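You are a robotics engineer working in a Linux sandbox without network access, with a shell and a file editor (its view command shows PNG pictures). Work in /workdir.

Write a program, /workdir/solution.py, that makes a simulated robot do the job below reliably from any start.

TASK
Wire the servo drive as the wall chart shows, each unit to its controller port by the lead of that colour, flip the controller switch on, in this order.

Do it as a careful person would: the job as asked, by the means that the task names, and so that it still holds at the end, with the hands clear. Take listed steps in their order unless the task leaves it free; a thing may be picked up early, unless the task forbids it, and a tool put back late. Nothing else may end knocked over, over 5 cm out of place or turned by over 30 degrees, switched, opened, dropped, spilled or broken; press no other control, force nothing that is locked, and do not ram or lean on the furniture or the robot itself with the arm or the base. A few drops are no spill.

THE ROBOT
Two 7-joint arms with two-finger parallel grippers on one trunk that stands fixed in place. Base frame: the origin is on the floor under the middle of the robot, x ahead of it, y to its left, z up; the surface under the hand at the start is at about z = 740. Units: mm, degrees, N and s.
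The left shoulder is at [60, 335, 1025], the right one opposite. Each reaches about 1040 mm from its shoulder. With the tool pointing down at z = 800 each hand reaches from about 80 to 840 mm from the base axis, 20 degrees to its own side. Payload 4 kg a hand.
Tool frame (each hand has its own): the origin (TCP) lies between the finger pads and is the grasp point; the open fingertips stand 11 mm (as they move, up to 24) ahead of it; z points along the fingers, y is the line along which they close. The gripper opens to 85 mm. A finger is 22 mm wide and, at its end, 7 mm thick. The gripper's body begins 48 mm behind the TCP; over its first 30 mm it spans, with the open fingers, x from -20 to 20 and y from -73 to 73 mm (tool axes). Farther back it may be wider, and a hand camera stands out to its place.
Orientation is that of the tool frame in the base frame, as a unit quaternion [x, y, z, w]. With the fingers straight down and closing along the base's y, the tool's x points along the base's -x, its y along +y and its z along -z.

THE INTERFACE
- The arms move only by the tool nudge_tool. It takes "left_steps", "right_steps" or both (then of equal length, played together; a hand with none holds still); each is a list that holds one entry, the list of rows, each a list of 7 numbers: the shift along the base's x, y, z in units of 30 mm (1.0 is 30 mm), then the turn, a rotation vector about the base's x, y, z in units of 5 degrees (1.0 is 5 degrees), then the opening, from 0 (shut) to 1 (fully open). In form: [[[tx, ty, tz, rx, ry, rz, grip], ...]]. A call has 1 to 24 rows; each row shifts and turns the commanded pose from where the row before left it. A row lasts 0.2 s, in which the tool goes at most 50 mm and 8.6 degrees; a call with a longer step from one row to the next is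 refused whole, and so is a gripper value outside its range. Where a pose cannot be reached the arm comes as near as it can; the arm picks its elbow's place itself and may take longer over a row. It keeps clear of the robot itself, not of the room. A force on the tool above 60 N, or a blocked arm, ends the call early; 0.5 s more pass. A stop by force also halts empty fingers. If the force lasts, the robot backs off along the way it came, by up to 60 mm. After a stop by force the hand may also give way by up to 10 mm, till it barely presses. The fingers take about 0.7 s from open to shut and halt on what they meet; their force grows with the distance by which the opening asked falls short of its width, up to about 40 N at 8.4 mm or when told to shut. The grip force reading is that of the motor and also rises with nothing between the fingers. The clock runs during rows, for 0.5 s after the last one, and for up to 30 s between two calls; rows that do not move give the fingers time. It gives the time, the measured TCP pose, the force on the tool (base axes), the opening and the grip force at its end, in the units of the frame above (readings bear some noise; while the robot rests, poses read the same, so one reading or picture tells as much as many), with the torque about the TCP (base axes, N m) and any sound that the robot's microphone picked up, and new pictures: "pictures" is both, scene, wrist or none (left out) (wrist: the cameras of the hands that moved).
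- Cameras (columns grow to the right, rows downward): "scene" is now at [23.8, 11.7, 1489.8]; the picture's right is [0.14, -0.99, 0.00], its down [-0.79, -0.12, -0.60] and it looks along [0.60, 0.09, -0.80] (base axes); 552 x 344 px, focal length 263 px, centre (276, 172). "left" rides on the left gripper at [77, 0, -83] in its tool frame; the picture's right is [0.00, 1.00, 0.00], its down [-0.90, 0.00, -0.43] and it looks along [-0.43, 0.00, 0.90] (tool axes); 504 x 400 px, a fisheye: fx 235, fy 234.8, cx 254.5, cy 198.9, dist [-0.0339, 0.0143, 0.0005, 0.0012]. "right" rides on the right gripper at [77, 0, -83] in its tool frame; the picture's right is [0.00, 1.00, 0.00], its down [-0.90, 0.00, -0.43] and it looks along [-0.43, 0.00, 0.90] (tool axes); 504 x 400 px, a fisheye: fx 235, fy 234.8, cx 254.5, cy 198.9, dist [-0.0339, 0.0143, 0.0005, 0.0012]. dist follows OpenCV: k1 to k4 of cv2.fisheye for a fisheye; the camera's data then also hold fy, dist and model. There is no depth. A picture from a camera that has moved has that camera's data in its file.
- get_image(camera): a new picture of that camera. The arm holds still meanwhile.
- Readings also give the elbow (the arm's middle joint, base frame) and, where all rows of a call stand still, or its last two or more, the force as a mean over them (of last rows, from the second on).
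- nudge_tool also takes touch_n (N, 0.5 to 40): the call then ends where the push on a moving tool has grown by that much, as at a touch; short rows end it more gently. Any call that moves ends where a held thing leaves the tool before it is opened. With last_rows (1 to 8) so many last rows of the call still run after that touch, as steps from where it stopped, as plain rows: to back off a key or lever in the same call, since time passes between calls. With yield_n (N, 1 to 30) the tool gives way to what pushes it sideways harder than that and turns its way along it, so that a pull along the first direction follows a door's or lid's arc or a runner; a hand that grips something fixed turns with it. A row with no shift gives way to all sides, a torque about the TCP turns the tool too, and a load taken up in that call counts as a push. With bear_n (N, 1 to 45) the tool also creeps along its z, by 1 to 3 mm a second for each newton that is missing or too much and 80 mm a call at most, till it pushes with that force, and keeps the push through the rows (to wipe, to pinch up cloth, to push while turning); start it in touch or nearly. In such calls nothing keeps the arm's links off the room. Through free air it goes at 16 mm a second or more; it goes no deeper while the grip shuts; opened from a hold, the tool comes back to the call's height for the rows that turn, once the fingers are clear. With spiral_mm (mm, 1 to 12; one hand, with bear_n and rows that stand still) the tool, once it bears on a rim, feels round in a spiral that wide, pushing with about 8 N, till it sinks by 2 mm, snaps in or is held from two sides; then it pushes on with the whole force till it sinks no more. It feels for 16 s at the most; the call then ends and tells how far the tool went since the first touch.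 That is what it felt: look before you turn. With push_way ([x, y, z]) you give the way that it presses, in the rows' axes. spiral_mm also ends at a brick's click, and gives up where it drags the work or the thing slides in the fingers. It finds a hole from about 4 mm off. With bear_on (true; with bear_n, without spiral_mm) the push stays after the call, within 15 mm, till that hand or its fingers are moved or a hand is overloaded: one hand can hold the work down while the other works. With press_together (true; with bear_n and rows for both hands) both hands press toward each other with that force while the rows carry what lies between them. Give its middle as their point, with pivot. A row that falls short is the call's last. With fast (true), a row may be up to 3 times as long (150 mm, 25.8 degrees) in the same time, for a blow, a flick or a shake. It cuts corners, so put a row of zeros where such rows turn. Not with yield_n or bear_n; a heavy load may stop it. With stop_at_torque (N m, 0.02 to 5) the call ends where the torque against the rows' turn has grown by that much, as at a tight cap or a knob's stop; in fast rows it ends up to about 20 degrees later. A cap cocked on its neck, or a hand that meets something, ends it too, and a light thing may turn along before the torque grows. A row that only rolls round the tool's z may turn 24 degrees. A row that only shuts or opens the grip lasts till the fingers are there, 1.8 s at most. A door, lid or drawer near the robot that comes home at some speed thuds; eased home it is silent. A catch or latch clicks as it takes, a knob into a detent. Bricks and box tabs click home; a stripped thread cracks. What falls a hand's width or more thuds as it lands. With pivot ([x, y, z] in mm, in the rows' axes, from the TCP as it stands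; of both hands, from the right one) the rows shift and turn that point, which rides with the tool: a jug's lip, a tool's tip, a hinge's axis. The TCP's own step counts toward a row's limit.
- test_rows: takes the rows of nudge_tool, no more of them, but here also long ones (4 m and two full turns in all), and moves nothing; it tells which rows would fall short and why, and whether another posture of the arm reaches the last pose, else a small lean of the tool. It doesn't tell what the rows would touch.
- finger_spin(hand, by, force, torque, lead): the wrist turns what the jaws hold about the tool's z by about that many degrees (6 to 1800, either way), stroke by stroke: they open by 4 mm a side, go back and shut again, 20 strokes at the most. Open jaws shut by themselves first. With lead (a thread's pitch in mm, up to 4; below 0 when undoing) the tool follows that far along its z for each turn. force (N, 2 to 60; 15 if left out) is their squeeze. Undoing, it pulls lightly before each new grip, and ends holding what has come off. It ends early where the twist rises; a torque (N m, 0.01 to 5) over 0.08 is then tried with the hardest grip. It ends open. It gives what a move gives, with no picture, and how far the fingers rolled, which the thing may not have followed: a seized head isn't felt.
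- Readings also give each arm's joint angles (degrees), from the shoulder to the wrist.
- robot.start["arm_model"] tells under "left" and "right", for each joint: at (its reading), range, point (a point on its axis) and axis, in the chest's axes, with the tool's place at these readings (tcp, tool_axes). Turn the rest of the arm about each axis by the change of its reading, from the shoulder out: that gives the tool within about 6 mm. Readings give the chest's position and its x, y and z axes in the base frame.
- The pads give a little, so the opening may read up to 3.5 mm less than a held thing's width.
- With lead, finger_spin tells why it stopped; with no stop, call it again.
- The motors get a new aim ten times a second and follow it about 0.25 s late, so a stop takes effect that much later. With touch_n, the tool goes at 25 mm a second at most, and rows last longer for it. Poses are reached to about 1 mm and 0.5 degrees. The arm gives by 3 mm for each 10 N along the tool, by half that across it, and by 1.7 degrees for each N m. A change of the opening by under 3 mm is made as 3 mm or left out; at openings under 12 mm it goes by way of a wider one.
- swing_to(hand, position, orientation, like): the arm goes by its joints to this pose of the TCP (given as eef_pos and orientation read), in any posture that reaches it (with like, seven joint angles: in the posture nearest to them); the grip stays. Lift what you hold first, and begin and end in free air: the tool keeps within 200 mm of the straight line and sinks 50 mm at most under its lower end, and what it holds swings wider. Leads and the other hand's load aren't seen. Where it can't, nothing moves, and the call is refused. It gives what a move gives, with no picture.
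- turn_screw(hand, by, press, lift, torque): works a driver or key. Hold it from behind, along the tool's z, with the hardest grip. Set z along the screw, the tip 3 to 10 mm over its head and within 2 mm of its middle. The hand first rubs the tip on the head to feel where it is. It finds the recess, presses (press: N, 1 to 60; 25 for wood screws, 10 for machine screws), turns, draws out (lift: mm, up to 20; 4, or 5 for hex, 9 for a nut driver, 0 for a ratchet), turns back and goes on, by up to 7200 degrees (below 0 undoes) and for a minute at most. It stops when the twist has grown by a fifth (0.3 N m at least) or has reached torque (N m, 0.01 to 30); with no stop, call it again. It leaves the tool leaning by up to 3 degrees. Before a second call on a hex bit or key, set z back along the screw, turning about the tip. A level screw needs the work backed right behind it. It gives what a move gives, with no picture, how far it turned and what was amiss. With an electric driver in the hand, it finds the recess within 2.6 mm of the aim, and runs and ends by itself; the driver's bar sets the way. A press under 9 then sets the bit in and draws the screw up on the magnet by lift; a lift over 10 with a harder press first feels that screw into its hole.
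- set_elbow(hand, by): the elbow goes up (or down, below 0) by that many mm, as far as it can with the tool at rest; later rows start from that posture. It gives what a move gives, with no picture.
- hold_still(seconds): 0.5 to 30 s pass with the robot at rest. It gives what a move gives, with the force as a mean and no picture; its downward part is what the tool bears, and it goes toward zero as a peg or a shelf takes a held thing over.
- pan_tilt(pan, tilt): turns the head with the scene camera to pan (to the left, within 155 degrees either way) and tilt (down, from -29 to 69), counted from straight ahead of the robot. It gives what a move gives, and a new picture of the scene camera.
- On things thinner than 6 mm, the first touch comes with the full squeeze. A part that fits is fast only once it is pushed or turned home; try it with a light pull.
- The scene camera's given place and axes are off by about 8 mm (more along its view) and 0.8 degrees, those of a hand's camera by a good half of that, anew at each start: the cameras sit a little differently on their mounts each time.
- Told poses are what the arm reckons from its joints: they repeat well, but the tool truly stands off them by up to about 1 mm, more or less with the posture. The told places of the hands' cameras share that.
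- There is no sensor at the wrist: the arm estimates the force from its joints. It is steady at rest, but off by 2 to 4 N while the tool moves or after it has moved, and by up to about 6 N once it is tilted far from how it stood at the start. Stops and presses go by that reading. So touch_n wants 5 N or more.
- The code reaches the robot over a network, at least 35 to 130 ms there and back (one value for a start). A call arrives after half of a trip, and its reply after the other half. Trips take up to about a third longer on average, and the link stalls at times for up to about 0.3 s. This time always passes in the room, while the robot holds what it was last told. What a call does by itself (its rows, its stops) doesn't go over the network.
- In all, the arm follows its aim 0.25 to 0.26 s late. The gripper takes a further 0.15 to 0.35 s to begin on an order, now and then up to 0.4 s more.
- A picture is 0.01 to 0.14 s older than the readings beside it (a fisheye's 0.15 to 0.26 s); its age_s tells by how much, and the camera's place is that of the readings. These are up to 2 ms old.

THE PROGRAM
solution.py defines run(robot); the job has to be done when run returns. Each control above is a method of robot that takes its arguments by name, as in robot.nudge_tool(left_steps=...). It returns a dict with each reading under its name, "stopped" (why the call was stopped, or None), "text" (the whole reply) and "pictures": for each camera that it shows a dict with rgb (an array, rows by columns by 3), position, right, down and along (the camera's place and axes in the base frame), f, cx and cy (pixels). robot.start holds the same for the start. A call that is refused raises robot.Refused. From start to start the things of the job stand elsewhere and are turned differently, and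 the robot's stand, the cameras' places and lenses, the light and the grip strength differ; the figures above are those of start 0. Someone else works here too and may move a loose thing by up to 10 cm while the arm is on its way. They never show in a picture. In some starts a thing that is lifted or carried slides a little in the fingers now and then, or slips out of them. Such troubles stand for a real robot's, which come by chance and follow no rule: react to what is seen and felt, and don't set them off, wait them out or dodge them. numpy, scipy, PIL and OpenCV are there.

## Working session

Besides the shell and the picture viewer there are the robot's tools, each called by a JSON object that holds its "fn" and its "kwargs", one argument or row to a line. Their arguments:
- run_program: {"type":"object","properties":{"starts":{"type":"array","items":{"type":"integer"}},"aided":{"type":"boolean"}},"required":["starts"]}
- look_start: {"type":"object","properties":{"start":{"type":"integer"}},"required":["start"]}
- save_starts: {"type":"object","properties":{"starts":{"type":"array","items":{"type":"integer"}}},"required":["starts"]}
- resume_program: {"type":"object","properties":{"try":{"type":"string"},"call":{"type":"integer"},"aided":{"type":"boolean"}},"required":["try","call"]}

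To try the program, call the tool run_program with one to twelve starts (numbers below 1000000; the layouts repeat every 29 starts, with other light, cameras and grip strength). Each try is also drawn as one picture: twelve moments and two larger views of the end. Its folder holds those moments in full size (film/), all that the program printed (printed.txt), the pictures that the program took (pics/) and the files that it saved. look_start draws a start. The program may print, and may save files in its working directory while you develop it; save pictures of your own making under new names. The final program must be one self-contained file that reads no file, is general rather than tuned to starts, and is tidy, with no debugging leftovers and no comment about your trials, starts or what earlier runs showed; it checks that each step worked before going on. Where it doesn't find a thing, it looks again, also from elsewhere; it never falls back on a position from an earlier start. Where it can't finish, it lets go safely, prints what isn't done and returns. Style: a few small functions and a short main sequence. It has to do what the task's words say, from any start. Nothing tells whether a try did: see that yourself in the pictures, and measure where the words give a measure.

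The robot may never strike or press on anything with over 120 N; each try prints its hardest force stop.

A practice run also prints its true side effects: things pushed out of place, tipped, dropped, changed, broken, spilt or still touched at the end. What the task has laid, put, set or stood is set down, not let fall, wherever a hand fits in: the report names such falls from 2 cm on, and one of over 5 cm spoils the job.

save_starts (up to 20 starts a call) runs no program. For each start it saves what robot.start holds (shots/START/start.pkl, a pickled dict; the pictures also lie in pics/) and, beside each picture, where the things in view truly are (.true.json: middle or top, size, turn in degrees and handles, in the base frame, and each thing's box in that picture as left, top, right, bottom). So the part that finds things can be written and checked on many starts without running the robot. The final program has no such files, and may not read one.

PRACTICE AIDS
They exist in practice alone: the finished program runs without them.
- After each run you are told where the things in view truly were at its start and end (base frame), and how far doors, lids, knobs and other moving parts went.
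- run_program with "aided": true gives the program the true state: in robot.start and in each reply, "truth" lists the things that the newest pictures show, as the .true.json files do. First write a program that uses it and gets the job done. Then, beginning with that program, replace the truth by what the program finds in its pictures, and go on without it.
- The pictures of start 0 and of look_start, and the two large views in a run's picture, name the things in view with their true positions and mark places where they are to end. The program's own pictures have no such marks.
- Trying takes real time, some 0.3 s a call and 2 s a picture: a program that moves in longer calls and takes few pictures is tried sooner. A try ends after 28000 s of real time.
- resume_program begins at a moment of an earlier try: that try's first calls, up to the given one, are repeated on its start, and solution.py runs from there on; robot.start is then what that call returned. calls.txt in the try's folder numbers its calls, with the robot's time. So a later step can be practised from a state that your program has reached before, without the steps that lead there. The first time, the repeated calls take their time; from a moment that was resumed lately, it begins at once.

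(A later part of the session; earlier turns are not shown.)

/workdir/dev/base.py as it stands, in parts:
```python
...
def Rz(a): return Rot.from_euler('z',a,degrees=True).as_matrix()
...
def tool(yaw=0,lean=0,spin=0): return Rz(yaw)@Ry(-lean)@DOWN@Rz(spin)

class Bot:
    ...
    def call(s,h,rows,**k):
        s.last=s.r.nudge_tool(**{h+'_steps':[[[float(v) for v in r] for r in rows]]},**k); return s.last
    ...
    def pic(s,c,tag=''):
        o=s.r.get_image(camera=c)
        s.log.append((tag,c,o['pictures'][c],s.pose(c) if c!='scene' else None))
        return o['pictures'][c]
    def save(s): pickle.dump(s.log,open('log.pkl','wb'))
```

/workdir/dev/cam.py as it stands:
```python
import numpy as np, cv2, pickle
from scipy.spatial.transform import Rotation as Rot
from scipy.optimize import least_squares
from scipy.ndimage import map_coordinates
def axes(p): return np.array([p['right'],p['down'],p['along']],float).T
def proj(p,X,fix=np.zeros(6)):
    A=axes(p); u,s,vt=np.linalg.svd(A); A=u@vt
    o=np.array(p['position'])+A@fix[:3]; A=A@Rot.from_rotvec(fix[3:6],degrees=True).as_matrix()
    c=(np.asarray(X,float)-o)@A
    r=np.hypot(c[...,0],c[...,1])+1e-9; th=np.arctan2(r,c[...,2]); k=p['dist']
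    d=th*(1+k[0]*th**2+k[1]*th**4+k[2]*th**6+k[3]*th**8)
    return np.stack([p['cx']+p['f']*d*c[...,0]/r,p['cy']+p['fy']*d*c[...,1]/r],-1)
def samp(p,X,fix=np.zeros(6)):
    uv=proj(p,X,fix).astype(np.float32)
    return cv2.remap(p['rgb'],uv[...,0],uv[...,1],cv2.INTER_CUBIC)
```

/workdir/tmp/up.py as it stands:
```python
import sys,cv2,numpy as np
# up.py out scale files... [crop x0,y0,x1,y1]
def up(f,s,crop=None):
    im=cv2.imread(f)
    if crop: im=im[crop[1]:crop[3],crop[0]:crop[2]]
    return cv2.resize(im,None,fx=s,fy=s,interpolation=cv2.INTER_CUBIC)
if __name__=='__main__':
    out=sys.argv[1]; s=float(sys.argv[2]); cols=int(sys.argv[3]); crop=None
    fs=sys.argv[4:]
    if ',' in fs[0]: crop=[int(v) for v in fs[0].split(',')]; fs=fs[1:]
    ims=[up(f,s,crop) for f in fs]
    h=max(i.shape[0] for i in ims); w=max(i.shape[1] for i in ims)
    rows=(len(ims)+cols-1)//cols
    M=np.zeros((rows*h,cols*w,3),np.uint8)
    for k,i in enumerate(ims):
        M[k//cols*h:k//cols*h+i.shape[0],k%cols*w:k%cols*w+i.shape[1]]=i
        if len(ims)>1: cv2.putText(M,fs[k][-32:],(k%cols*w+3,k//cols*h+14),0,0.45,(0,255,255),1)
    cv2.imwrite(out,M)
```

View /workdir/tmp/a.png

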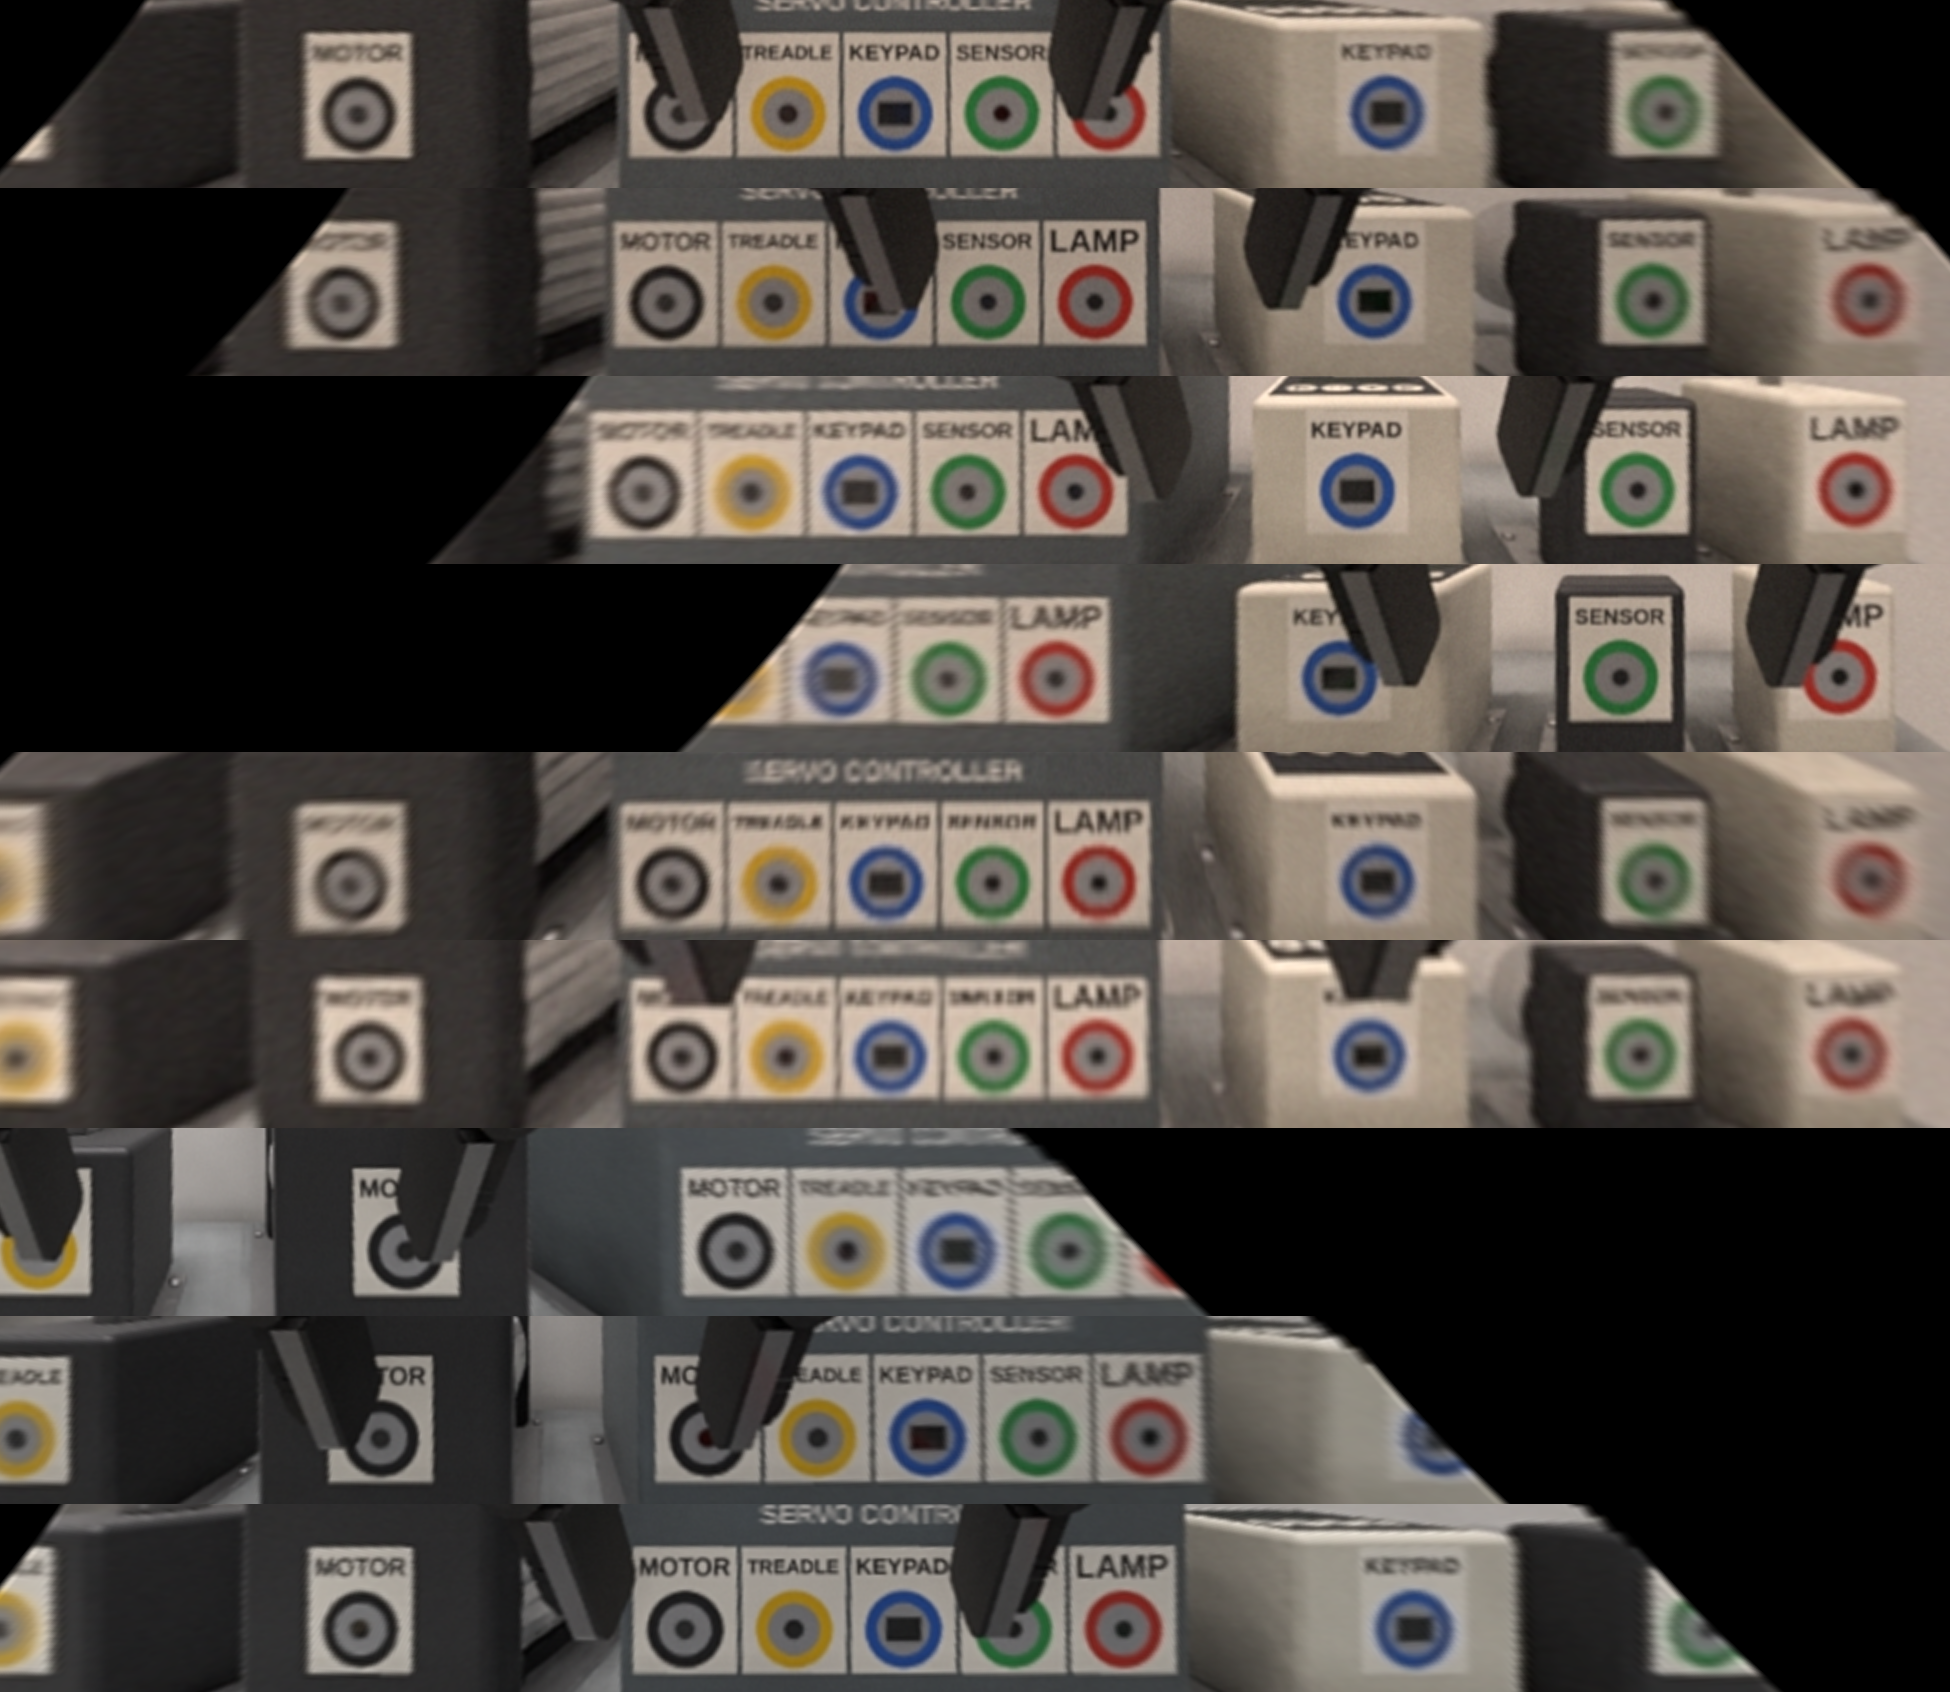

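```bash
cd /workdir; cat > tmp/r2.py <<'E'
import sys; sys.path.insert(0,'dev')
from cam import *
np.set_printoptions(precision=2,suppress=True,linewidth=200)
L=pickle.load(open('runs/003_start0/log.pkl','rb'))
def tmpl(res):
    g=np.arange(-18,18.01,res); r=np.hypot(*np.meshgrid(g,g))
    t=np.where(r<2.5,0,np.where(r<9,.45,np.where(r<14,0,1))).astype(np.float32)
    m=((r<2.5)|((r>6.5)&(r<17.5))).astype(np.float32)
    return t,m
def find(p,x0,fix):
    ys=np.arange(600,-500,-1.); zs=np.arange(830,740,-1.)
    y,z=np.meshgrid(ys,zs)
    im=samp(p,np.stack([0*y+x0,y,z],-1),fix)
    t,m=tmpl(1)
    s=np.nan_to_num(cv2.matchTemplate(im.min(2).astype(np.float32),t,cv2.TM_CCOEFF_NORMED,mask=m),posinf=0,neginf=0)
    s[s>1]=0
    out=[]
    for i,j in zip(*np.where((s>0.75)&(s==cv2.dilate(s,np.ones((15,15)))))):
        out.append((np.array([x0,ys[j+18],zs[i+18]]),s[i,j]))
    return out
def refine(p,c,fix):
    a=np.linspace(0,2*np.pi,48,endpoint=False); d=np.stack([0*a,np.cos(a),np.sin(a)],-1); r=np.arange(11,17.6,.1)
    for it in range(3):
        uv=proj(p,c+d[:,None]*r[None,:,None],fix)
        v=map_coordinates(p['rgb'].min(2).astype(float),[uv[...,1],uv[...,0]],order=3)
        lo,hi=v.min(1,keepdims=True),v.max(1,keepdims=True)
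        e=r[-1]-((v-lo)/(hi-lo+1e-6)*(r>r[v.argmin(1)][:,None])).clip(0,1).sum(1)*.1
        g=np.gradient(cv2.GaussianBlur(v,(0,0),4,sigmaY=.3),axis=1); e=r[g.argmax(1)]
        s=least_squares(lambda q:d[:,1:]@q[:2]+q[2]-e,[0,0,14],loss='cauchy',f_scale=.3)
        c=c+[0,*s.x[:2]]
    return c,s.x[2],np.sqrt(np.mean(s.fun**2))
fix={'left':np.zeros(6),'right':np.zeros(6)}; x0=684
for rnd in range(2):
    obs=[]
    for i,(tag,h,p,pose) in enumerate(L):
        if h=='scene':continue
        for c,s in find(p,x0,fix[h]):
            c,r,e=refine(p,c,fix[h])
            if rnd: print(i,h,c,round(s,2),round(r,2),round(e,2))
            if e<.35: obs.append((i,h,c,proj(p,c,fix[h])))
    Y=[]
    for o in obs:
        if not any(abs(o[2][1]-y)<15 for y in Y): Y.append(o[2][1])
    Y=np.sort(Y); idx=[np.argmin(abs(Y-o[2][1])) for o in obs]
    def res(q):
        f={'left':q[:6],'right':q[6:12]}; X=q[12:].reshape(-1,3)
        return np.concatenate([np.concatenate([proj(L[o[0]][2],X[k],f[o[1]])-o[3] for o,k in zip(obs,idx)])/.5,q[:12]/np.tile([3,3,3,.4,.4,.4],2)])
    s=least_squares(res,np.r_[np.zeros(12),np.ravel([[x0,y,785] for y in Y])],loss='soft_l1')
    fix={'left':s.x[:6],'right':s.x[6:12]}; X=s.x[12:].reshape(-1,3); x0=np.median(X[:,0])
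    print(fix,X,np.sqrt(np.mean(s.fun**2))*.5)
pickle.dump((fix,X),open('tmp/fix0.pkl','wb'))
E
python3 tmp/r2.py
```

```text
{'left': array([-1.28,  2.89,  4.82, -0.09,  0.4 ,  0.02]), 'right': array([ 0.4 , -0.76,  4.07,  0.12, -0.06,  0.19])} [[ 682.53 -350.28  785.06]
 [ 681.78 -267.38  785.66]
 [ 681.53 -162.44  785.73]
 [ 681.28  -57.82  786.1 ]
 [ 683.46  -19.99  785.92]
 [ 681.46  -17.88  786.03]
 [ 683.19   20.83  786.1 ]
 [ 681.48   22.05  786.05]
 [ 682.98   61.41  786.23]
 [ 681.99   62.13  785.82]
 [ 681.98  102.28  785.89]
 [ 681.83  222.17  786.19]
 [ 607.57  262.58  818.43]] 0.22379139186460537
0 right [681.83 222.29 786.31] 0.85 13.63 0.25
0 right [681.83  22.04 786.03] 0.9 13.61 0.1
0 right [681.83 -17.98 785.99] 0.89 13.77 0.17
0 right [681.83 -57.92 785.84] 0.9 13.75 0.14
0 right [ 681.83 -268.03  785.68] 0.88 13.8 0.17
0 right [ 681.83 -350.07  785.42] 0.89 13.78 0.22
1 right [681.83 222.29 786.23] 0.88 13.65 0.11
1 right [681.83  22.04 785.86] 0.91 13.75 0.05
1 right [681.83 -18.   785.76] 0.91 13.9 0.08
1 right [681.83 -58.02 785.7 ] 0.91 13.88 0.06
1 right [ 681.83 -268.    785.44] 0.88 13.76 0.14
2 right [681.83  61.17 785.91] 0.9 13.9 0.12
5 right [681.83 222.04 786.27] 0.87 13.7 0.13
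5 right [681.83  62.09 786.01] 0.91 13.89 0.08
5 right [681.83  22.11 785.99] 0.9 13.79 0.07
5 right [681.83 -17.8  785.94] 0.9 13.89 0.09
5 right [ 681.83 -162.43  785.75] 0.89 13.62 0.09
5 right [ 681.83 -266.98  785.61] 0.86 13.72 0.24
6 right [681.83 222.3  786.11] 0.87 13.66 0.2
6 right [681.83 102.13 785.99] 0.9 13.78 0.13
6 right [681.83  62.16 785.97] 0.91 13.87 0.08
6 right [681.83 -17.76 785.84] 0.9 13.9 0.07
6 right [681.83 -57.68 785.81] 0.9 13.89 0.09
6 right [ 681.83 -162.36  785.7 ] 0.9 13.7 0.07
6 right [ 681.83 -266.9   785.61] 0.89 13.77 0.14
6 right [ 681.83 -348.49  785.49] 0.88 13.69 0.19
7 right [681.83 103.18 785.54] 0.89 13.68 0.14
7 right [681.83  63.05 785.53] 0.88 14.0 0.18
7 right [681.83  22.91 785.5 ] 0.88 13.68 0.09
7 right [681.83 -17.21 785.49] 0.89 13.9 0.08
7 right [ 681.83 -267.39  785.37] 0.88 13.89 0.08
7 right [681.83 -57.27 785.47] 0.83 13.86 0.13
7 right [ 681.83 -162.4   785.42] 0.9 13.82 0.07
7 right [ 681.83 -349.27  785.35] 0.91 13.73 0.11
8 right [681.83  23.23 786.17] 0.86 13.61 0.19
8 right [681.83 -17.03 786.07] 0.89 13.83 0.13
8 right [681.83 -57.08 786.1 ] 0.9 13.82 0.12
8 right [ 681.83 -267.34  785.93] 0.9 13.92 0.07
9 right [681.83 222.1  786.25] 0.86 13.67 0.27
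9 right [681.83 102.05 786.14] 0.89 13.62 0.16
9 right [681.83  62.01 786.1 ] 0.88 13.92 0.29
9 right [681.83  22.09 786.02] 0.9 13.59 0.19
9 right [681.83 -17.94 786.03] 0.9 13.75 0.23
9 right [681.83 -57.88 785.92] 0.9 13.73 0.23
9 right [ 681.83 -162.75  785.79] 0.9 13.54 0.11
9 right [ 681.83 -267.45  785.77] 0.84 13.67 0.24
9 right [ 681.83 -349.07  785.61] 0.85 13.77 0.36
10 right [681.83  22.7  785.66] 0.77 13.68 0.72
10 right [681.83 -17.48 785.94] 0.8 13.9 0.76
10 right [681.83 -57.45 785.82] 0.79 13.85 0.47
10 right [ 681.83 -162.59  785.4 ] 0.8 13.66 0.94
11 right [681.83 221.86 786.07] 0.88 13.64 0.2
11 right [681.83 101.79 785.75] 0.89 13.54 0.1
11 right [681.83  61.74 785.7 ] 0.88 13.98 0.17
11 right [681.83  21.76 785.65] 0.88 13.52 0.13
11 right [681.83 -18.19 785.67] 0.88 13.8 0.21
11 right [681.83 -58.15 785.65] 0.88 13.73 0.24
11 right [ 681.83 -267.8   785.39] 0.86 13.8 0.16
11 right [ 681.83 -162.99  785.43] 0.89 13.53 0.11
11 right [ 681.83 -349.64  785.25] 0.89 13.71 0.25
12 left [681.83 102.84 786.38] 0.88 13.84 0.13
12 left [681.83  62.83 786.28] 0.87 14.05 0.18
12 left [681.83  22.86 786.18] 0.88 13.83 0.15
12 left [681.83 -17.17 786.09] 0.87 13.85 0.25
13 left [681.83 357.06 787.13] 0.87 13.99 0.14
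13 left [681.83  62.18 786.97] 0.89 13.98 0.08
13 left [681.83  22.11 786.95] 0.91 13.94 0.09
13 left [681.83 -18.04 786.9 ] 0.9 13.86 0.12
13 left [681.83 -58.18 786.91] 0.9 13.95 0.14
14 left [681.83 222.22 786.13] 0.87 13.9 0.11
14 left [681.83 102.2  785.89] 0.9 14.03 0.1
14 left [681.83  62.14 785.85] 0.91 14.01 0.07
14 left [681.83  22.03 785.79] 0.91 14.01 0.07
14 left [681.83 -58.23 785.63] 0.91 14.01 0.09
14 left [ 681.83 -163.73  785.48] 0.9 13.93 0.12
{'left': array([-1.18,  2.81,  4.96, -0.1 ,  0.32,  0.13]), 'right': array([ 0.17, -0.78,  4.04,  0.12, -0.07,  0.2 ])} [[ 682.49 -350.64  785.01]
 [ 681.69 -267.66  785.66]
 [ 681.42 -162.71  785.7 ]
 [ 681.23  -58.1   786.07]
 [ 681.47  -18.17  786.05]
 [ 681.6    21.81  786.01]
 [ 681.94   61.84  785.89]
 [ 681.93  101.99  785.85]
 [ 681.69  221.57  786.34]
 [ 688.39  364.53  784.62]] 0.24197398896802783
```

```bash
cd /workdir; cat > tmp/r3.py <<'E'
import sys; sys.path.insert(0,'dev')
from cam import *
L=pickle.load(open('runs/003_start0/log.pkl','rb')); fix,X=pickle.load(open('tmp/fix0.pkl','rb'))
P=[((600,-40,747.5),6,(10,2)),((588,-84,748),4,(10,4)),((570,16,747.5),31,(10,3)),((625,-134,747.5),-21,(10,2)),((544,207,748),-23,(13,12))]
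rows=[]
for c,yaw,views in P:
    row=[]
    for i in views:
        u,v=np.meshgrid(np.arange(-50,50,.1),np.arange(15,-15,-.1)); a=np.radians(yaw)
        W=np.stack([c[0]+u*np.cos(a)-v*np.sin(a),c[1]+u*np.sin(a)+v*np.cos(a),0*u+c[2]],-1)
        im=samp(L[i][2],W,fix[L[i][1]]).copy()
        for k in range(0,1000,50): im[:12 if k%100 else 25,k]=0
        for k in range(0,300,50): im[k,:15]=0
        cv2.putText(im,str(np.round(L[i][2]['position']-np.array(c))),(20,290),0,.6,(0,0,0),1)
        row.append(im)
    rows.append(np.hstack(row))
cv2.imwrite('tmp/a.png',np.vstack(rows)[...,::-1])
E
python3 tmp/r3.py
```

```text
(no output)
```

View /workdir/tmp/a.png

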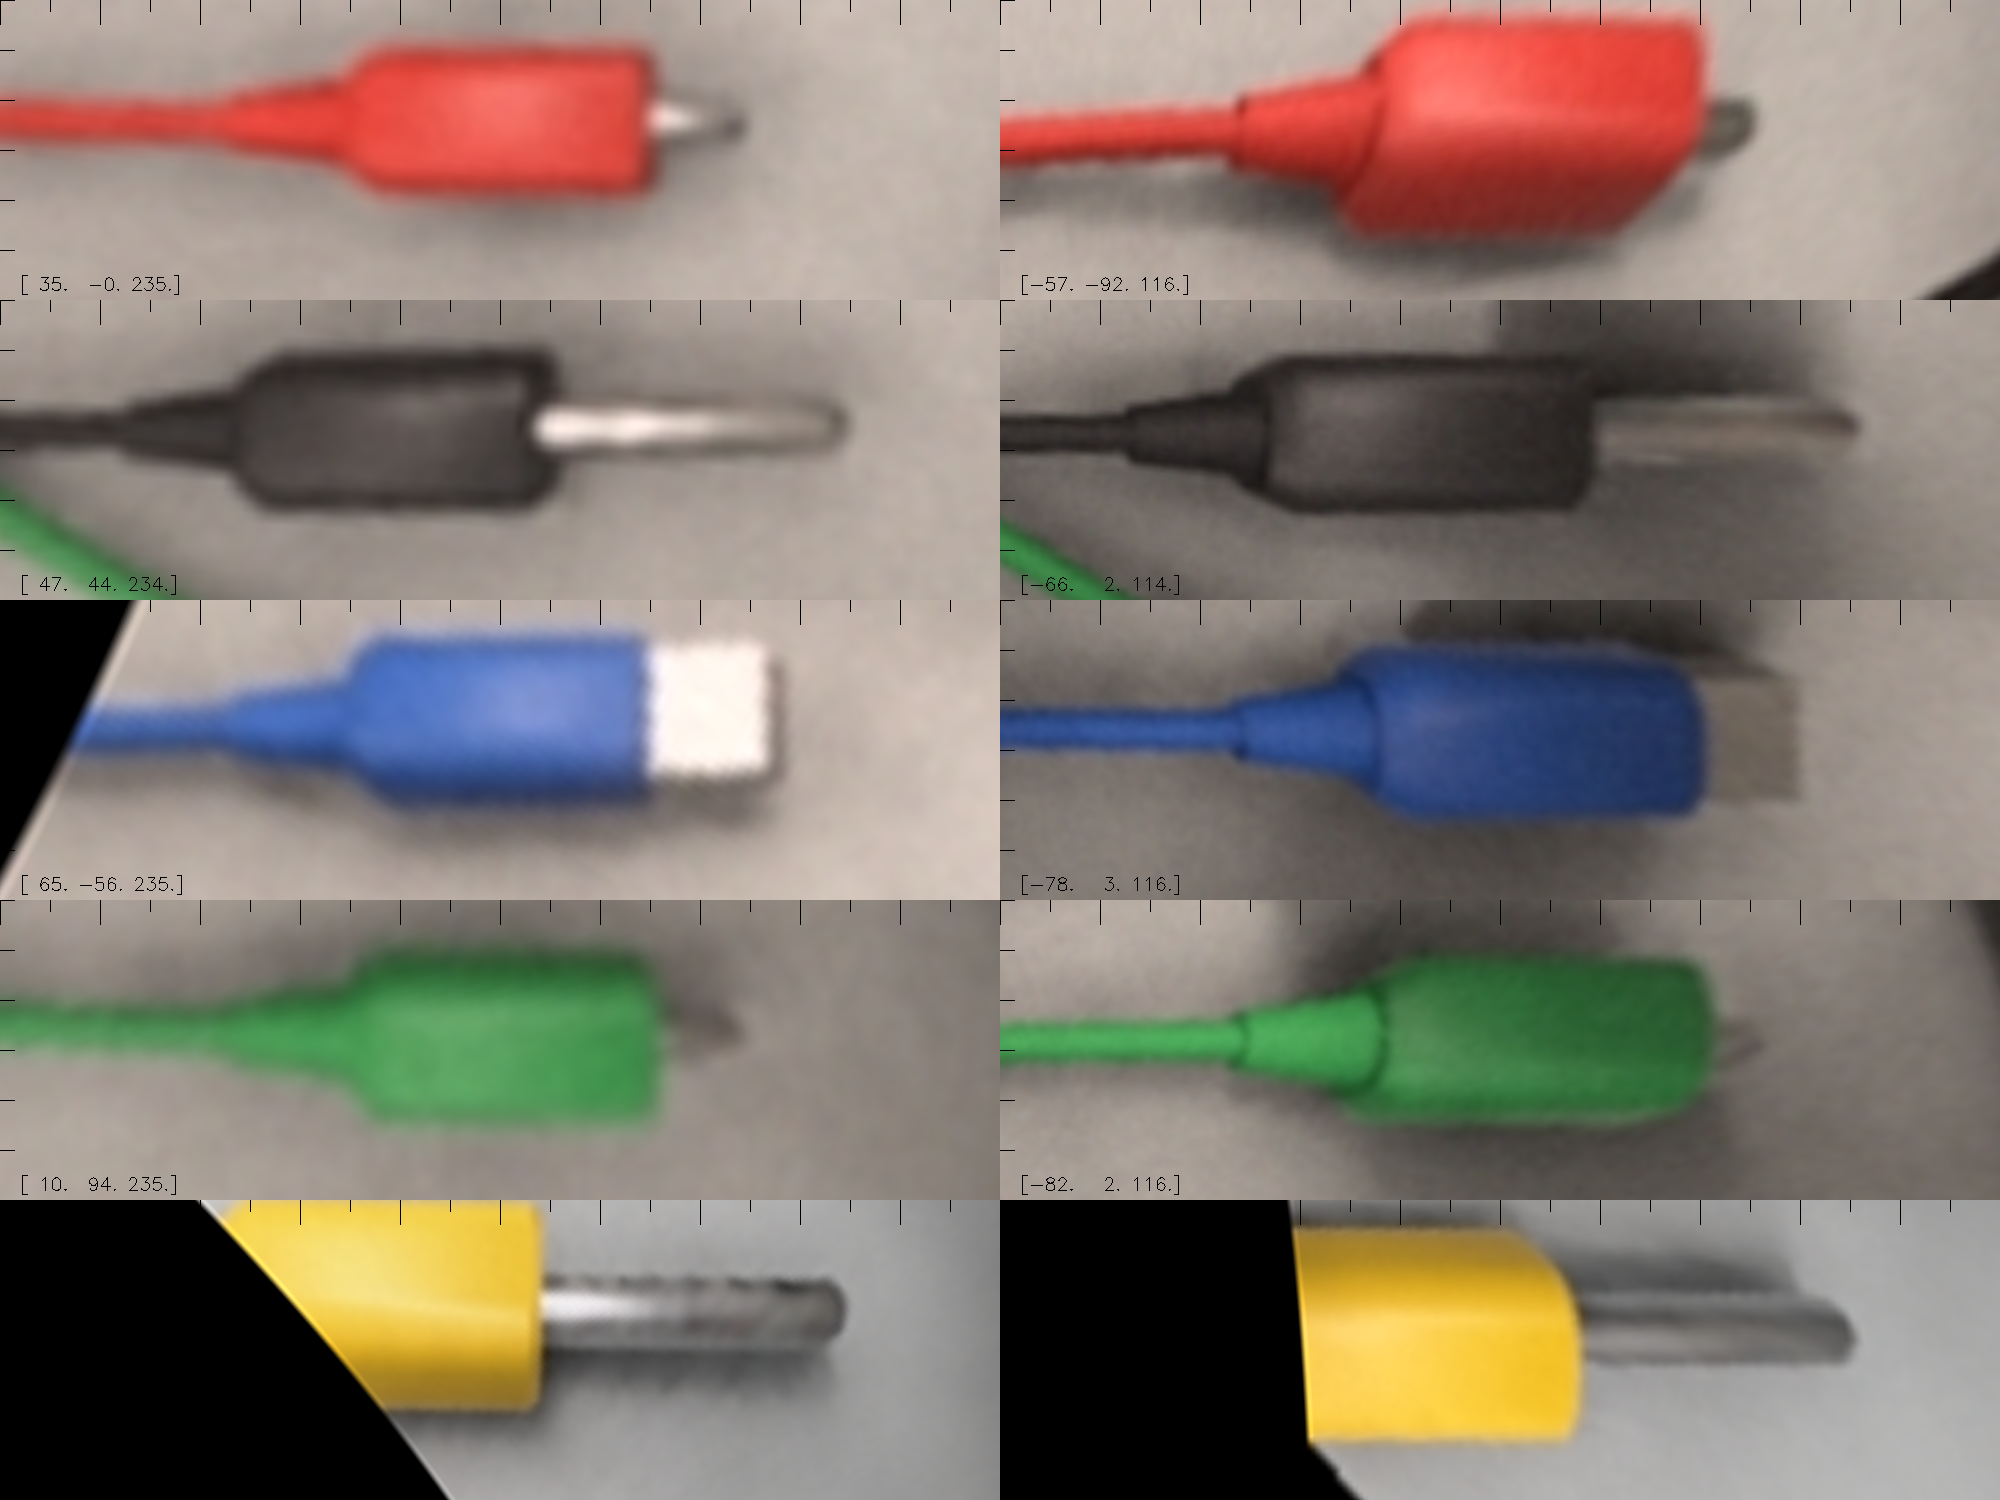

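```bash
cd /workdir; cat >> dev/base.py <<'E'

def go(b,h,p=None,R=None,gap=None,step=40,still=2,fix=False,**k):
    p0,R0=b.pose(h)
    if p is None:p=p0
    if R is None:R=R0
    if gap is not None: b.grip[h]=gap/85
    rows=b.rows(h,p,R,b.grip[h],step)+[[0]*6+[min(1,b.grip[h])]]*still
    while rows:
        o=b.call(h,rows[:24],**k); rows=rows[24:]
        if o['stopped']: break
    if fix and not o['stopped']: return go(b,h,p,R)
    rep(b,h,'go',p)
    return o
def rep(b,h,tag,p=None):
    o=b.last; p1,R1=b.pose(h)
    extra=[l for l in o['text'].split('\n') if not any(l.startswith(x) for x in('t:','left_','right_','chest','head','left joints','right joints'))]
    print(tag,h,'t',o['t'],'pos',p1,'err',None if p is None else np.round(p1-p,1),'F',o[h+'_wrist_force'],'M',o[h+'_moment'],'gap',o[h+'_finger_gap'],o[h+'_finger_force'],o['stopped'],extra)
def tr(b,name):
    t=b.last.get('truth')
    if isinstance(t,dict): t=t.get('things',t)
    print('   truth',[(x['centre'],x.get('yaw'),x.get('tilt')) for x in t if x['name']==name])
E
cat > dev/e2.py <<'E'
def run(robot):
    b=Bot(robot)
    print(type(robot.start['truth']),str(robot.start['truth'])[:300])
    h='right'
    go(b,'left',[600,330,860],tool(-90,30))
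    go(b,h,[600,-300,800],tool(0,15),gap=15)
    go(b,h,[600,-300,775],fix=True)
    go(b,h,[600,-300,755],touch_n=5)
    go(b,h,[600,-300,800],gap=34)
    yaw=6; u=Rz(yaw)[:,0]
    c=np.array([600,-40,747.5])+u*1
    g=c-7*u+[0,0,20]
    go(b,h,g+[0,0,35],tool(yaw,15),fix=True); b.pic(h,'pre')
    go(b,h,g,step=15); b.pic(h,'at')
    go(b,h,gap=0,still=4); b.pic(h,'shut'); tr(b,'red plug')
    go(b,h,g+[0,0,40],step=15); b.pic(h,'lift'); tr(b,'red plug')
    S=np.array([683,-60,785.]); T=S+[-10-15-7,0,20]
    go(b,h,T+[-10,0,0],tool(0,15),fix=True); b.pic(h,'front'); tr(b,'red plug')
    go(b,'left',[640,90,800],tool(-80,30)); b.pic('left','side')
    for d in ([0,5,0],[0,4,0],[0,3,0],[0,2,0],[0,0,4],[0,0,3],[0,0,2],[0,0,-3],[0,0,0]):
        print('offset',d)
        go(b,h,T+[-5,0,0]+d,tool(0,15),fix=True)
        go(b,h,T+[14,0,0]+d,step=2,touch_n=6); b.pic('left','touch'); tr(b,'red plug')
    go(b,h,T+[22,0,0],step=2,touch_n=25); b.pic(h,'push'); b.pic('left','push'); tr(b,'red plug')
    print(b.last['text'])
    go(b,h,gap=30,still=4)
    go(b,h,T+[-10,0,60]); b.pic(h,'after'); b.pic('left','after'); tr(b,'red plug')
    b.pic('scene')
    b.save()
E
cat dev/base.py dev/e2.py > solution.py
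```

```text
(no output)
```

{"fn": "run_program", "kwargs": {
  "starts": [0],
  "aided": true
}}

```text
start 0: the program ran to its end; ended at 72 s after 64 calls; force stops 0; side effects: none; picture: runs/004_start0/film.png
truly, at the start (base frame, mm): black lead middle [460.0, -147.0, 745.0]; black plug middle [588.0, -84.0, 748.0], turned -86.0 degrees; black plug middle [597.0, -192.0, 748.0], turned -89.0 degrees; yellow lead middle [444.0, 310.0, 743.0]; yellow plug middle [587.0, 309.0, 748.0], turned -113.0 degrees; yellow plug middle [544.0, 207.0, 748.0], turned -113.0 degrees; blue lead middle [437.0, -3.0, 744.0]; blue plug middle [513.0, 112.0, 748.0], turned -55.0 degrees; blue plug middle [570.0, 16.0, 747.0], turned -59.0 degrees; green lead middle [493.0, -141.0, 743.0]; green plug middle [625.0, -134.0, 747.0], turned -111.0 degrees; green plug middle [587.0, -238.0, 747.0], turned -110.0 degrees; red lead middle [481.0, 15.0, 744.0]; red plug middle [606.0, 74.0, 747.0], turned -89.0 degrees; red plug middle [600.0, -40.0, 747.0], turned -84.0 degrees; controller switch middle [715.0, -40.0, 848.0], turned to 0.0 degrees (shut 0.0, open 90.0)
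truly, at the end (base frame, mm): black lead middle [460.0, -147.0, 745.0]; black plug middle [588.0, -84.0, 748.0], turned -86.0 degrees; black plug middle [597.0, -192.0, 748.0], turned -89.0 degrees; yellow lead middle [444.0, 310.0, 743.0]; yellow plug middle [587.0, 309.0, 748.0], turned -113.0 degrees; yellow plug middle [544.0, 207.0, 748.0], turned -113.0 degrees; blue lead middle [449.0, -19.0, 745.0]; blue plug middle [514.0, 107.0, 748.0], turned -41.0 degrees; blue plug middle [572.0, 15.0, 748.0], turned -52.0 degrees; green lead middle [493.0, -141.0, 743.0]; green plug middle [625.0, -134.0, 747.0], turned -111.0 degrees; green plug middle [587.0, -238.0, 747.0], turned -110.0 degrees; red lead middle [520.0, 2.0, 752.0]; red plug middle [607.0, 74.0, 747.0], turned -93.0 degrees; red plug middle [667.0, -60.0, 786.0], turned -90.0 degrees; controller switch middle [715.0, -40.0, 848.0], turned to 0.0 degrees (shut 0.0, open 90.0)
truly, parts that move: controller switch turns from 0 (shut) to 90 (open) degrees: 0 at the start, 0 to 0 on the way, 0 at the end
e force on the tool changed by as much as was asked; the commanded pose now lies on the row's line, as far along as the tool got ["stopped in row 6 (right hand): the force on the tool changed by as much as was asked; the commanded pose now lies on the row's line, as far along as the tool got"]
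   truth [([607.0, 74.0, 747.0], -93.0, 90), ([657.0, -60.0, 782.0], -90.0, 88)]
offset [0, 0, 0]
go right t 62.5 pos [646.  -60.8 805.2] err [ 0.  -0.8  0.2] F [0.2, 0.3, -1.5] M [-0.1, 0.01, 0.06] gap 14.7 40.1 None []
go right t 64.3 pos [654.1 -60.1 805.6] err [-10.9  -0.1   0.6] F [2.5, 1.1, 0.0] M [-0.12, 0.07, 0.08] gap 14.7 39.5 stopped in row 6 (right hand): the force on the tool changed by as much as was asked; the commanded pose now lies on the row's line, as far along as the tool got ["stopped in row 6 (right hand): the force on the tool changed by as much as was asked; the commanded pose now lies on the row's line, as far along as the tool got"]
   truth [([607.0, 74.0, 747.0], -93.0, 90), ([660.0, -60.0, 786.0], -90.0, 90)]
go right t 67.5 pos [660.9 -59.8 805.8] err [-12.1   0.2   0.8] F [-21.8, -3.6, 9.7] M [-0.32, -0.04, 0.12] gap 14.7 39.6 None ['heard: snap']
   truth [([607.0, 74.0, 747.0], -93.0, 90), ([667.0, -60.0, 786.0], -90.0, 89)]
t: 67.5
left_eef_pos: [547.6, 258.1, 928.1]
left_orientation: [0.489, 0.852, -0.13, 0.134]
left_wrist_force: [0.0, 0.5, 0.0]
left_mean force: [0.03, 0.53, -0.09]
left_moment: [-0.31, 0.07, -0.12]
left_finger_gap: 85.0
left_finger_force: 0.1
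left_joint angles: [-28.7, 97.3, -138.3, 95.3, 89.6, 117.4, 175.2]
left_elbow: [419.0, 545.1, 976.2]
right_eef_pos: [660.9, -59.8, 805.8]
right_orientation: [-0.001, 0.993, -0.002, 0.12]
right_wrist_force: [-21.8, -3.6, 9.7]
right_mean force: [-21.88, -3.53, 9.73]
right_moment: [-0.32, -0.04, 0.12]
right_finger_gap: 14.7
right_finger_force: 39.6
right_joint angles: [21.7, 53.0, -10.8, 71.5, 21.3, 45.5, 139.1]
right_elbow: [374.0, -210.9, 1278.9]
right joints allow a turn about the tool's z of: [360.0, -50.0]
chest position: [-0.7, -0.2, 1024.9]
chest axes: [[1.0, 0.0, 0.0007], [0.0, 1.0, 0.0001], [-0.0007, -0.0001, 1.0]]
head pan, tilt: [8.3, 52.8]
heard: snap
go right t 70.6 pos [660.9 -59.8 805.8] err [0. 0. 0.] F [-0.9, 0.8, 0.4] M [-0.24, -0.09, 0.18] gap 30.1 0.1 None []
go right t 72.0 pos [652.8 -60.5 863.4] err [11.8 -0.5 -1.6] F [-0.7, 0.0, -0.2] M [0.02, -0.14, 0.12] gap 29.7 0.0 None []
   truth [([607.0, 74.0, 747.0], -93.0, 90), ([667.0, -60.0, 786.0], -90.0, 89)]
```

```bash
cd /workdir; cut -c1-190 runs/004_start0/printed.txt | head -70; cd runs/004_start0/pics;  F=($(ls *_right.png)); python3 /workdir/tmp/up.py /workdir/tmp/a.png 1.3 3 ${F[@]:1:9} $(ls *_scene.png | tail -1) $(ls *_left.png | tail -1)
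```

```text
<class 'list'> [{'name': 'black lead', 'centre': [460.0, -147.0, 745.0], 'corners': [[403.0, -106.0, 745.0], [402.0, -191.0, 743.0], [563.0, -193.0, 748.0], [554.0, -87.0, 748.0]], 'top_z': 
go left t 3.4 pos [545.8 267.8 933.9] err [-54.2 -62.2  73.9] F [-0.1, -0.8, -1.8] M [-0.27, -0.14, -0.05] gap 85.0 0.0 None ['left hand out of reach, approached as far as the arm can: row 9
go right t 7.0 pos [ 599.2 -300.1  799.1] err [-0.8 -0.1 -0.9] F [-1.0, 1.1, -1.0] M [-0.25, -0.15, 0.07] gap 15.0 0.0 None []
go right t 9.4 pos [ 599.9 -299.8  774.6] err [-0.1  0.2 -0.4] F [-0.1, 1.0, 0.0] M [-0.18, -0.02, -0.01] gap 15.0 0.0 None []
go right t 10.8 pos [ 600.  -300.5  766.2] err [ 0.  -0.5 11.2] F [0.7, 1.7, 0.2] M [-0.33, 0.05, 0.11] gap 15.0 0.0 stopped in row 1 (right hand): the force on the tool changed by as much a
go right t 12.0 pos [ 599.7 -299.8  800.3] err [-0.3  0.2  0.3] F [-0.3, 0.5, 0.0] M [-0.14, -0.08, 0.09] gap 33.9 0.0 None []
go right t 15.6 pos [594.8 -40.3 802.8] err [0.8 0.3 0.3] F [1.0, 2.2, -0.4] M [-0.46, 0.14, -0.01] gap 33.9 0.0 None []
go right t 17.4 pos [593.6 -41.4 767.7] err [-0.4 -0.8  0.2] F [0.4, 1.7, 1.7] M [-0.28, 0.17, 0.11] gap 33.9 0.1 None []
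go right t 19.7 pos [593.6 -41.5 766.9] err [ 0.  -0.1 -0.8] F [0.7, 0.0, 0.5] M [-0.1, 0.2, 0.16] gap 14.7 39.8 None []
   truth [([606.0, 74.0, 747.0], -89.0, 90), ([600.0, -41.0, 748.0], -84.0, 90)]
go right t 21.5 pos [593.8 -39.9 807.9] err [-0.2  0.7  0.4] F [-0.3, 1.4, -0.5] M [-0.24, -0.11, -0.06] gap 14.7 39.9 None []
   truth [([606.0, 74.0, 747.0], -89.0, 90), ([600.0, -39.0, 789.0], -84.0, 90)]
go right t 24.2 pos [640.7 -60.4 805. ] err [-0.3 -0.4  0. ] F [-0.3, 1.5, 0.3] M [-0.26, 0.01, 0.06] gap 14.7 39.7 None []
   truth [([607.0, 74.0, 747.0], -92.0, 90), ([647.0, -60.0, 786.0], -90.0, 90)]
go left t 25.2 pos [548.1 257.9 927.3] err [-91.9 167.9 127.3] F [0.7, 1.3, 0.7] M [-0.22, -0.03, -0.19] gap 85.0 0.0 None ['left hand out of reach, approached as far as the arm can: row 1 (
offset [0, 5, 0]
go right t 27.8 pos [645.6 -55.  804.9] err [-0.4  0.  -0.1] F [-0.8, 0.3, -0.2] M [-0.14, -0.1, 0.1] gap 14.7 40.0 None []
go right t 29.7 pos [651.  -54.8 805.2] err [-14.    0.2   0.2] F [-0.2, 0.1, 0.6] M [-0.02, 0.08, 0.07] gap 14.7 39.7 stopped in row 7 (right hand): the force on the tool changed by as much
   truth [([607.0, 74.0, 747.0], -92.0, 90), ([657.0, -55.0, 786.0], -90.0, 90)]
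offset [0, 4, 0]
go right t 32.3 pos [646.3 -56.2 805.1] err [ 0.3 -0.2  0.1] F [1.7, 1.1, -0.7] M [-0.2, 0.34, 0.05] gap 14.7 39.1 None []
go right t 34.0 pos [651.1 -56.1 804.7] err [-13.9  -0.1  -0.3] F [-1.5, 0.0, -0.4] M [-0.05, -0.12, 0.19] gap 14.7 39.8 stopped in row 5 (right hand): the force on the tool changed by as mu
   truth [([607.0, 74.0, 747.0], -92.0, 90), ([657.0, -56.0, 785.0], -90.0, 90)]
offset [0, 3, 0]
go right t 36.6 pos [646.  -57.  805.4] err [0.  0.  0.4] F [0.6, -0.7, -1.3] M [0.09, 0.06, 0.17] gap 14.7 39.3 None []
go right t 38.2 pos [651.3 -57.7 804.6] err [-13.7  -0.7  -0.4] F [-1.6, 0.8, -1.7] M [-0.2, -0.25, 0.12] gap 14.7 39.8 stopped in row 5 (right hand): the force on the tool changed by as muc
   truth [([607.0, 74.0, 747.0], -92.0, 90), ([658.0, -58.0, 785.0], -90.0, 90)]
offset [0, 2, 0]
go right t 40.8 pos [645.9 -58.2 805.4] err [-0.1 -0.2  0.4] F [1.0, 0.9, -1.5] M [-0.17, 0.12, 0.08] gap 14.7 40.0 None []
go right t 42.4 pos [651.8 -59.6 805.1] err [-13.2  -1.6   0.1] F [2.3, -0.7, -0.3] M [-0.28, 0.15, 0.02] gap 14.7 39.8 stopped in row 5 (right hand): the force on the tool changed by as muc
   truth [([607.0, 74.0, 747.0], -92.0, 90), ([658.0, -60.0, 786.0], -90.0, 90)]
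offset [0, 0, 4]
go right t 45.0 pos [645.7 -60.1 808.8] err [-0.3 -0.1 -0.2] F [0.5, -1.1, -1.0] M [0.07, 0.02, 0.12] gap 14.7 40.0 None []
go right t 46.8 pos [651.3 -60.  808.9] err [-13.7   0.   -0.1] F [-1.1, 0.4, 1.0] M [-0.06, -0.04, 0.18] gap 14.7 40.1 stopped in row 6 (right hand): the force on the tool changed by as muc
   truth [([607.0, 74.0, 747.0], -92.0, 90), ([657.0, -60.0, 789.0], -90.0, 90)]
offset [0, 0, 3]
go right t 49.4 pos [645.9 -60.  807.4] err [-0.1  0.  -0.6] F [0.9, -1.5, 0.3] M [0.15, 0.1, 0.2] gap 14.7 39.8 None []
go right t 51.1 pos [651.5 -60.1 806. ] err [-13.5  -0.1  -2. ] F [1.6, 1.4, -2.9] M [-0.34, 0.15, -0.04] gap 14.7 39.7 stopped in row 5 (right hand): the force on the tool changed by as muc
   truth [([607.0, 74.0, 747.0], -93.0, 90), ([658.0, -60.0, 787.0], -90.0, 89)]
offset [0, 0, 2]
go right t 53.6 pos [645.4 -60.7 807.2] err [-0.6 -0.7  0.2] F [0.5, -0.4, 1.4] M [-0.01, 0.18, 0.23] gap 14.7 40.0 None []
go right t 55.5 pos [654.2 -59.8 806.6] err [-10.8   0.2  -0.4] F [-1.6, 1.3, 0.3] M [-0.28, -0.08, 0.13] gap 14.7 39.6 stopped in row 7 (right hand): the force on the tool changed by as muc
   truth [([607.0, 74.0, 747.0], -93.0, 90), ([660.0, -60.0, 787.0], -90.0, 88)]
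offset [0, 0, -3]
go right t 58.1 pos [646.2 -59.6 801.8] err [ 0.2  0.4 -0.2] F [0.4, 0.4, 0.6] M [-0.14, 0.13, 0.12] gap 14.7 40.1 None []
go right t 59.9 pos [651.  -59.8 801.6] err [-14.    0.2  -0.4] F [-1.7, 0.4, 0.8] M [-0.21, -0.15, 0.09] gap 14.7 40.2 stopped in row 6 (right hand): the force on the tool changed by as muc
   truth [([607.0, 74.0, 747.0], -93.0, 90), ([657.0, -60.0, 782.0], -90.0, 88)]
offset [0, 0, 0]
go right t 62.5 pos [646.  -60.8 805.2] err [ 0.  -0.8  0.2] F [0.2, 0.3, -1.5] M [-0.1, 0.01, 0.06] gap 14.7 40.1 None []
go right t 64.3 pos [654.1 -60.1 805.6] err [-10.9  -0.1   0.6] F [2.5, 1.1, 0.0] M [-0.12, 0.07, 0.08] gap 14.7 39.5 stopped in row 6 (right hand): the force on the tool changed by as much 
   truth [([607.0, 74.0, 747.0], -93.0, 90), ([660.0, -60.0, 786.0], -90.0, 90)]
go right t 67.5 pos [660.9 -59.8 805.8] err [-12.1   0.2   0.8] F [-21.8, -3.6, 9.7] M [-0.32, -0.04, 0.12] gap 14.7 39.6 None ['heard: snap']
   truth [([607.0, 74.0, 747.0], -93.0, 90), ([667.0, -60.0, 786.0], -90.0, 89)]
t: 67.5
left_eef_pos: [547.6, 258.1, 928.1]
left_orientation: [0.489, 0.852, -0.13, 0.134]
left_wrist_force: [0.0, 0.5, 0.0]
left_mean force: [0.03, 0.53, -0.09]
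left_moment: [-0.31, 0.07, -0.12]
left_finger_gap: 85.0
left_finger_force: 0.1
left_joint angles: [-28.7, 97.3, -138.3, 95.3, 89.6, 117.4, 175.2]
left_elbow: [419.0, 545.1, 976.2]
right_eef_pos: [660.9, -59.8, 805.8]
right_orientation: [-0.001, 0.993, -0.002, 0.12]
right_wrist_force: [-21.8, -3.6, 9.7]
right_mean force: [-21.88, -3.53, 9.73]
right_moment: [-0.32, -0.04, 0.12]
right_finger_gap: 14.7
right_finger_force: 39.6
```

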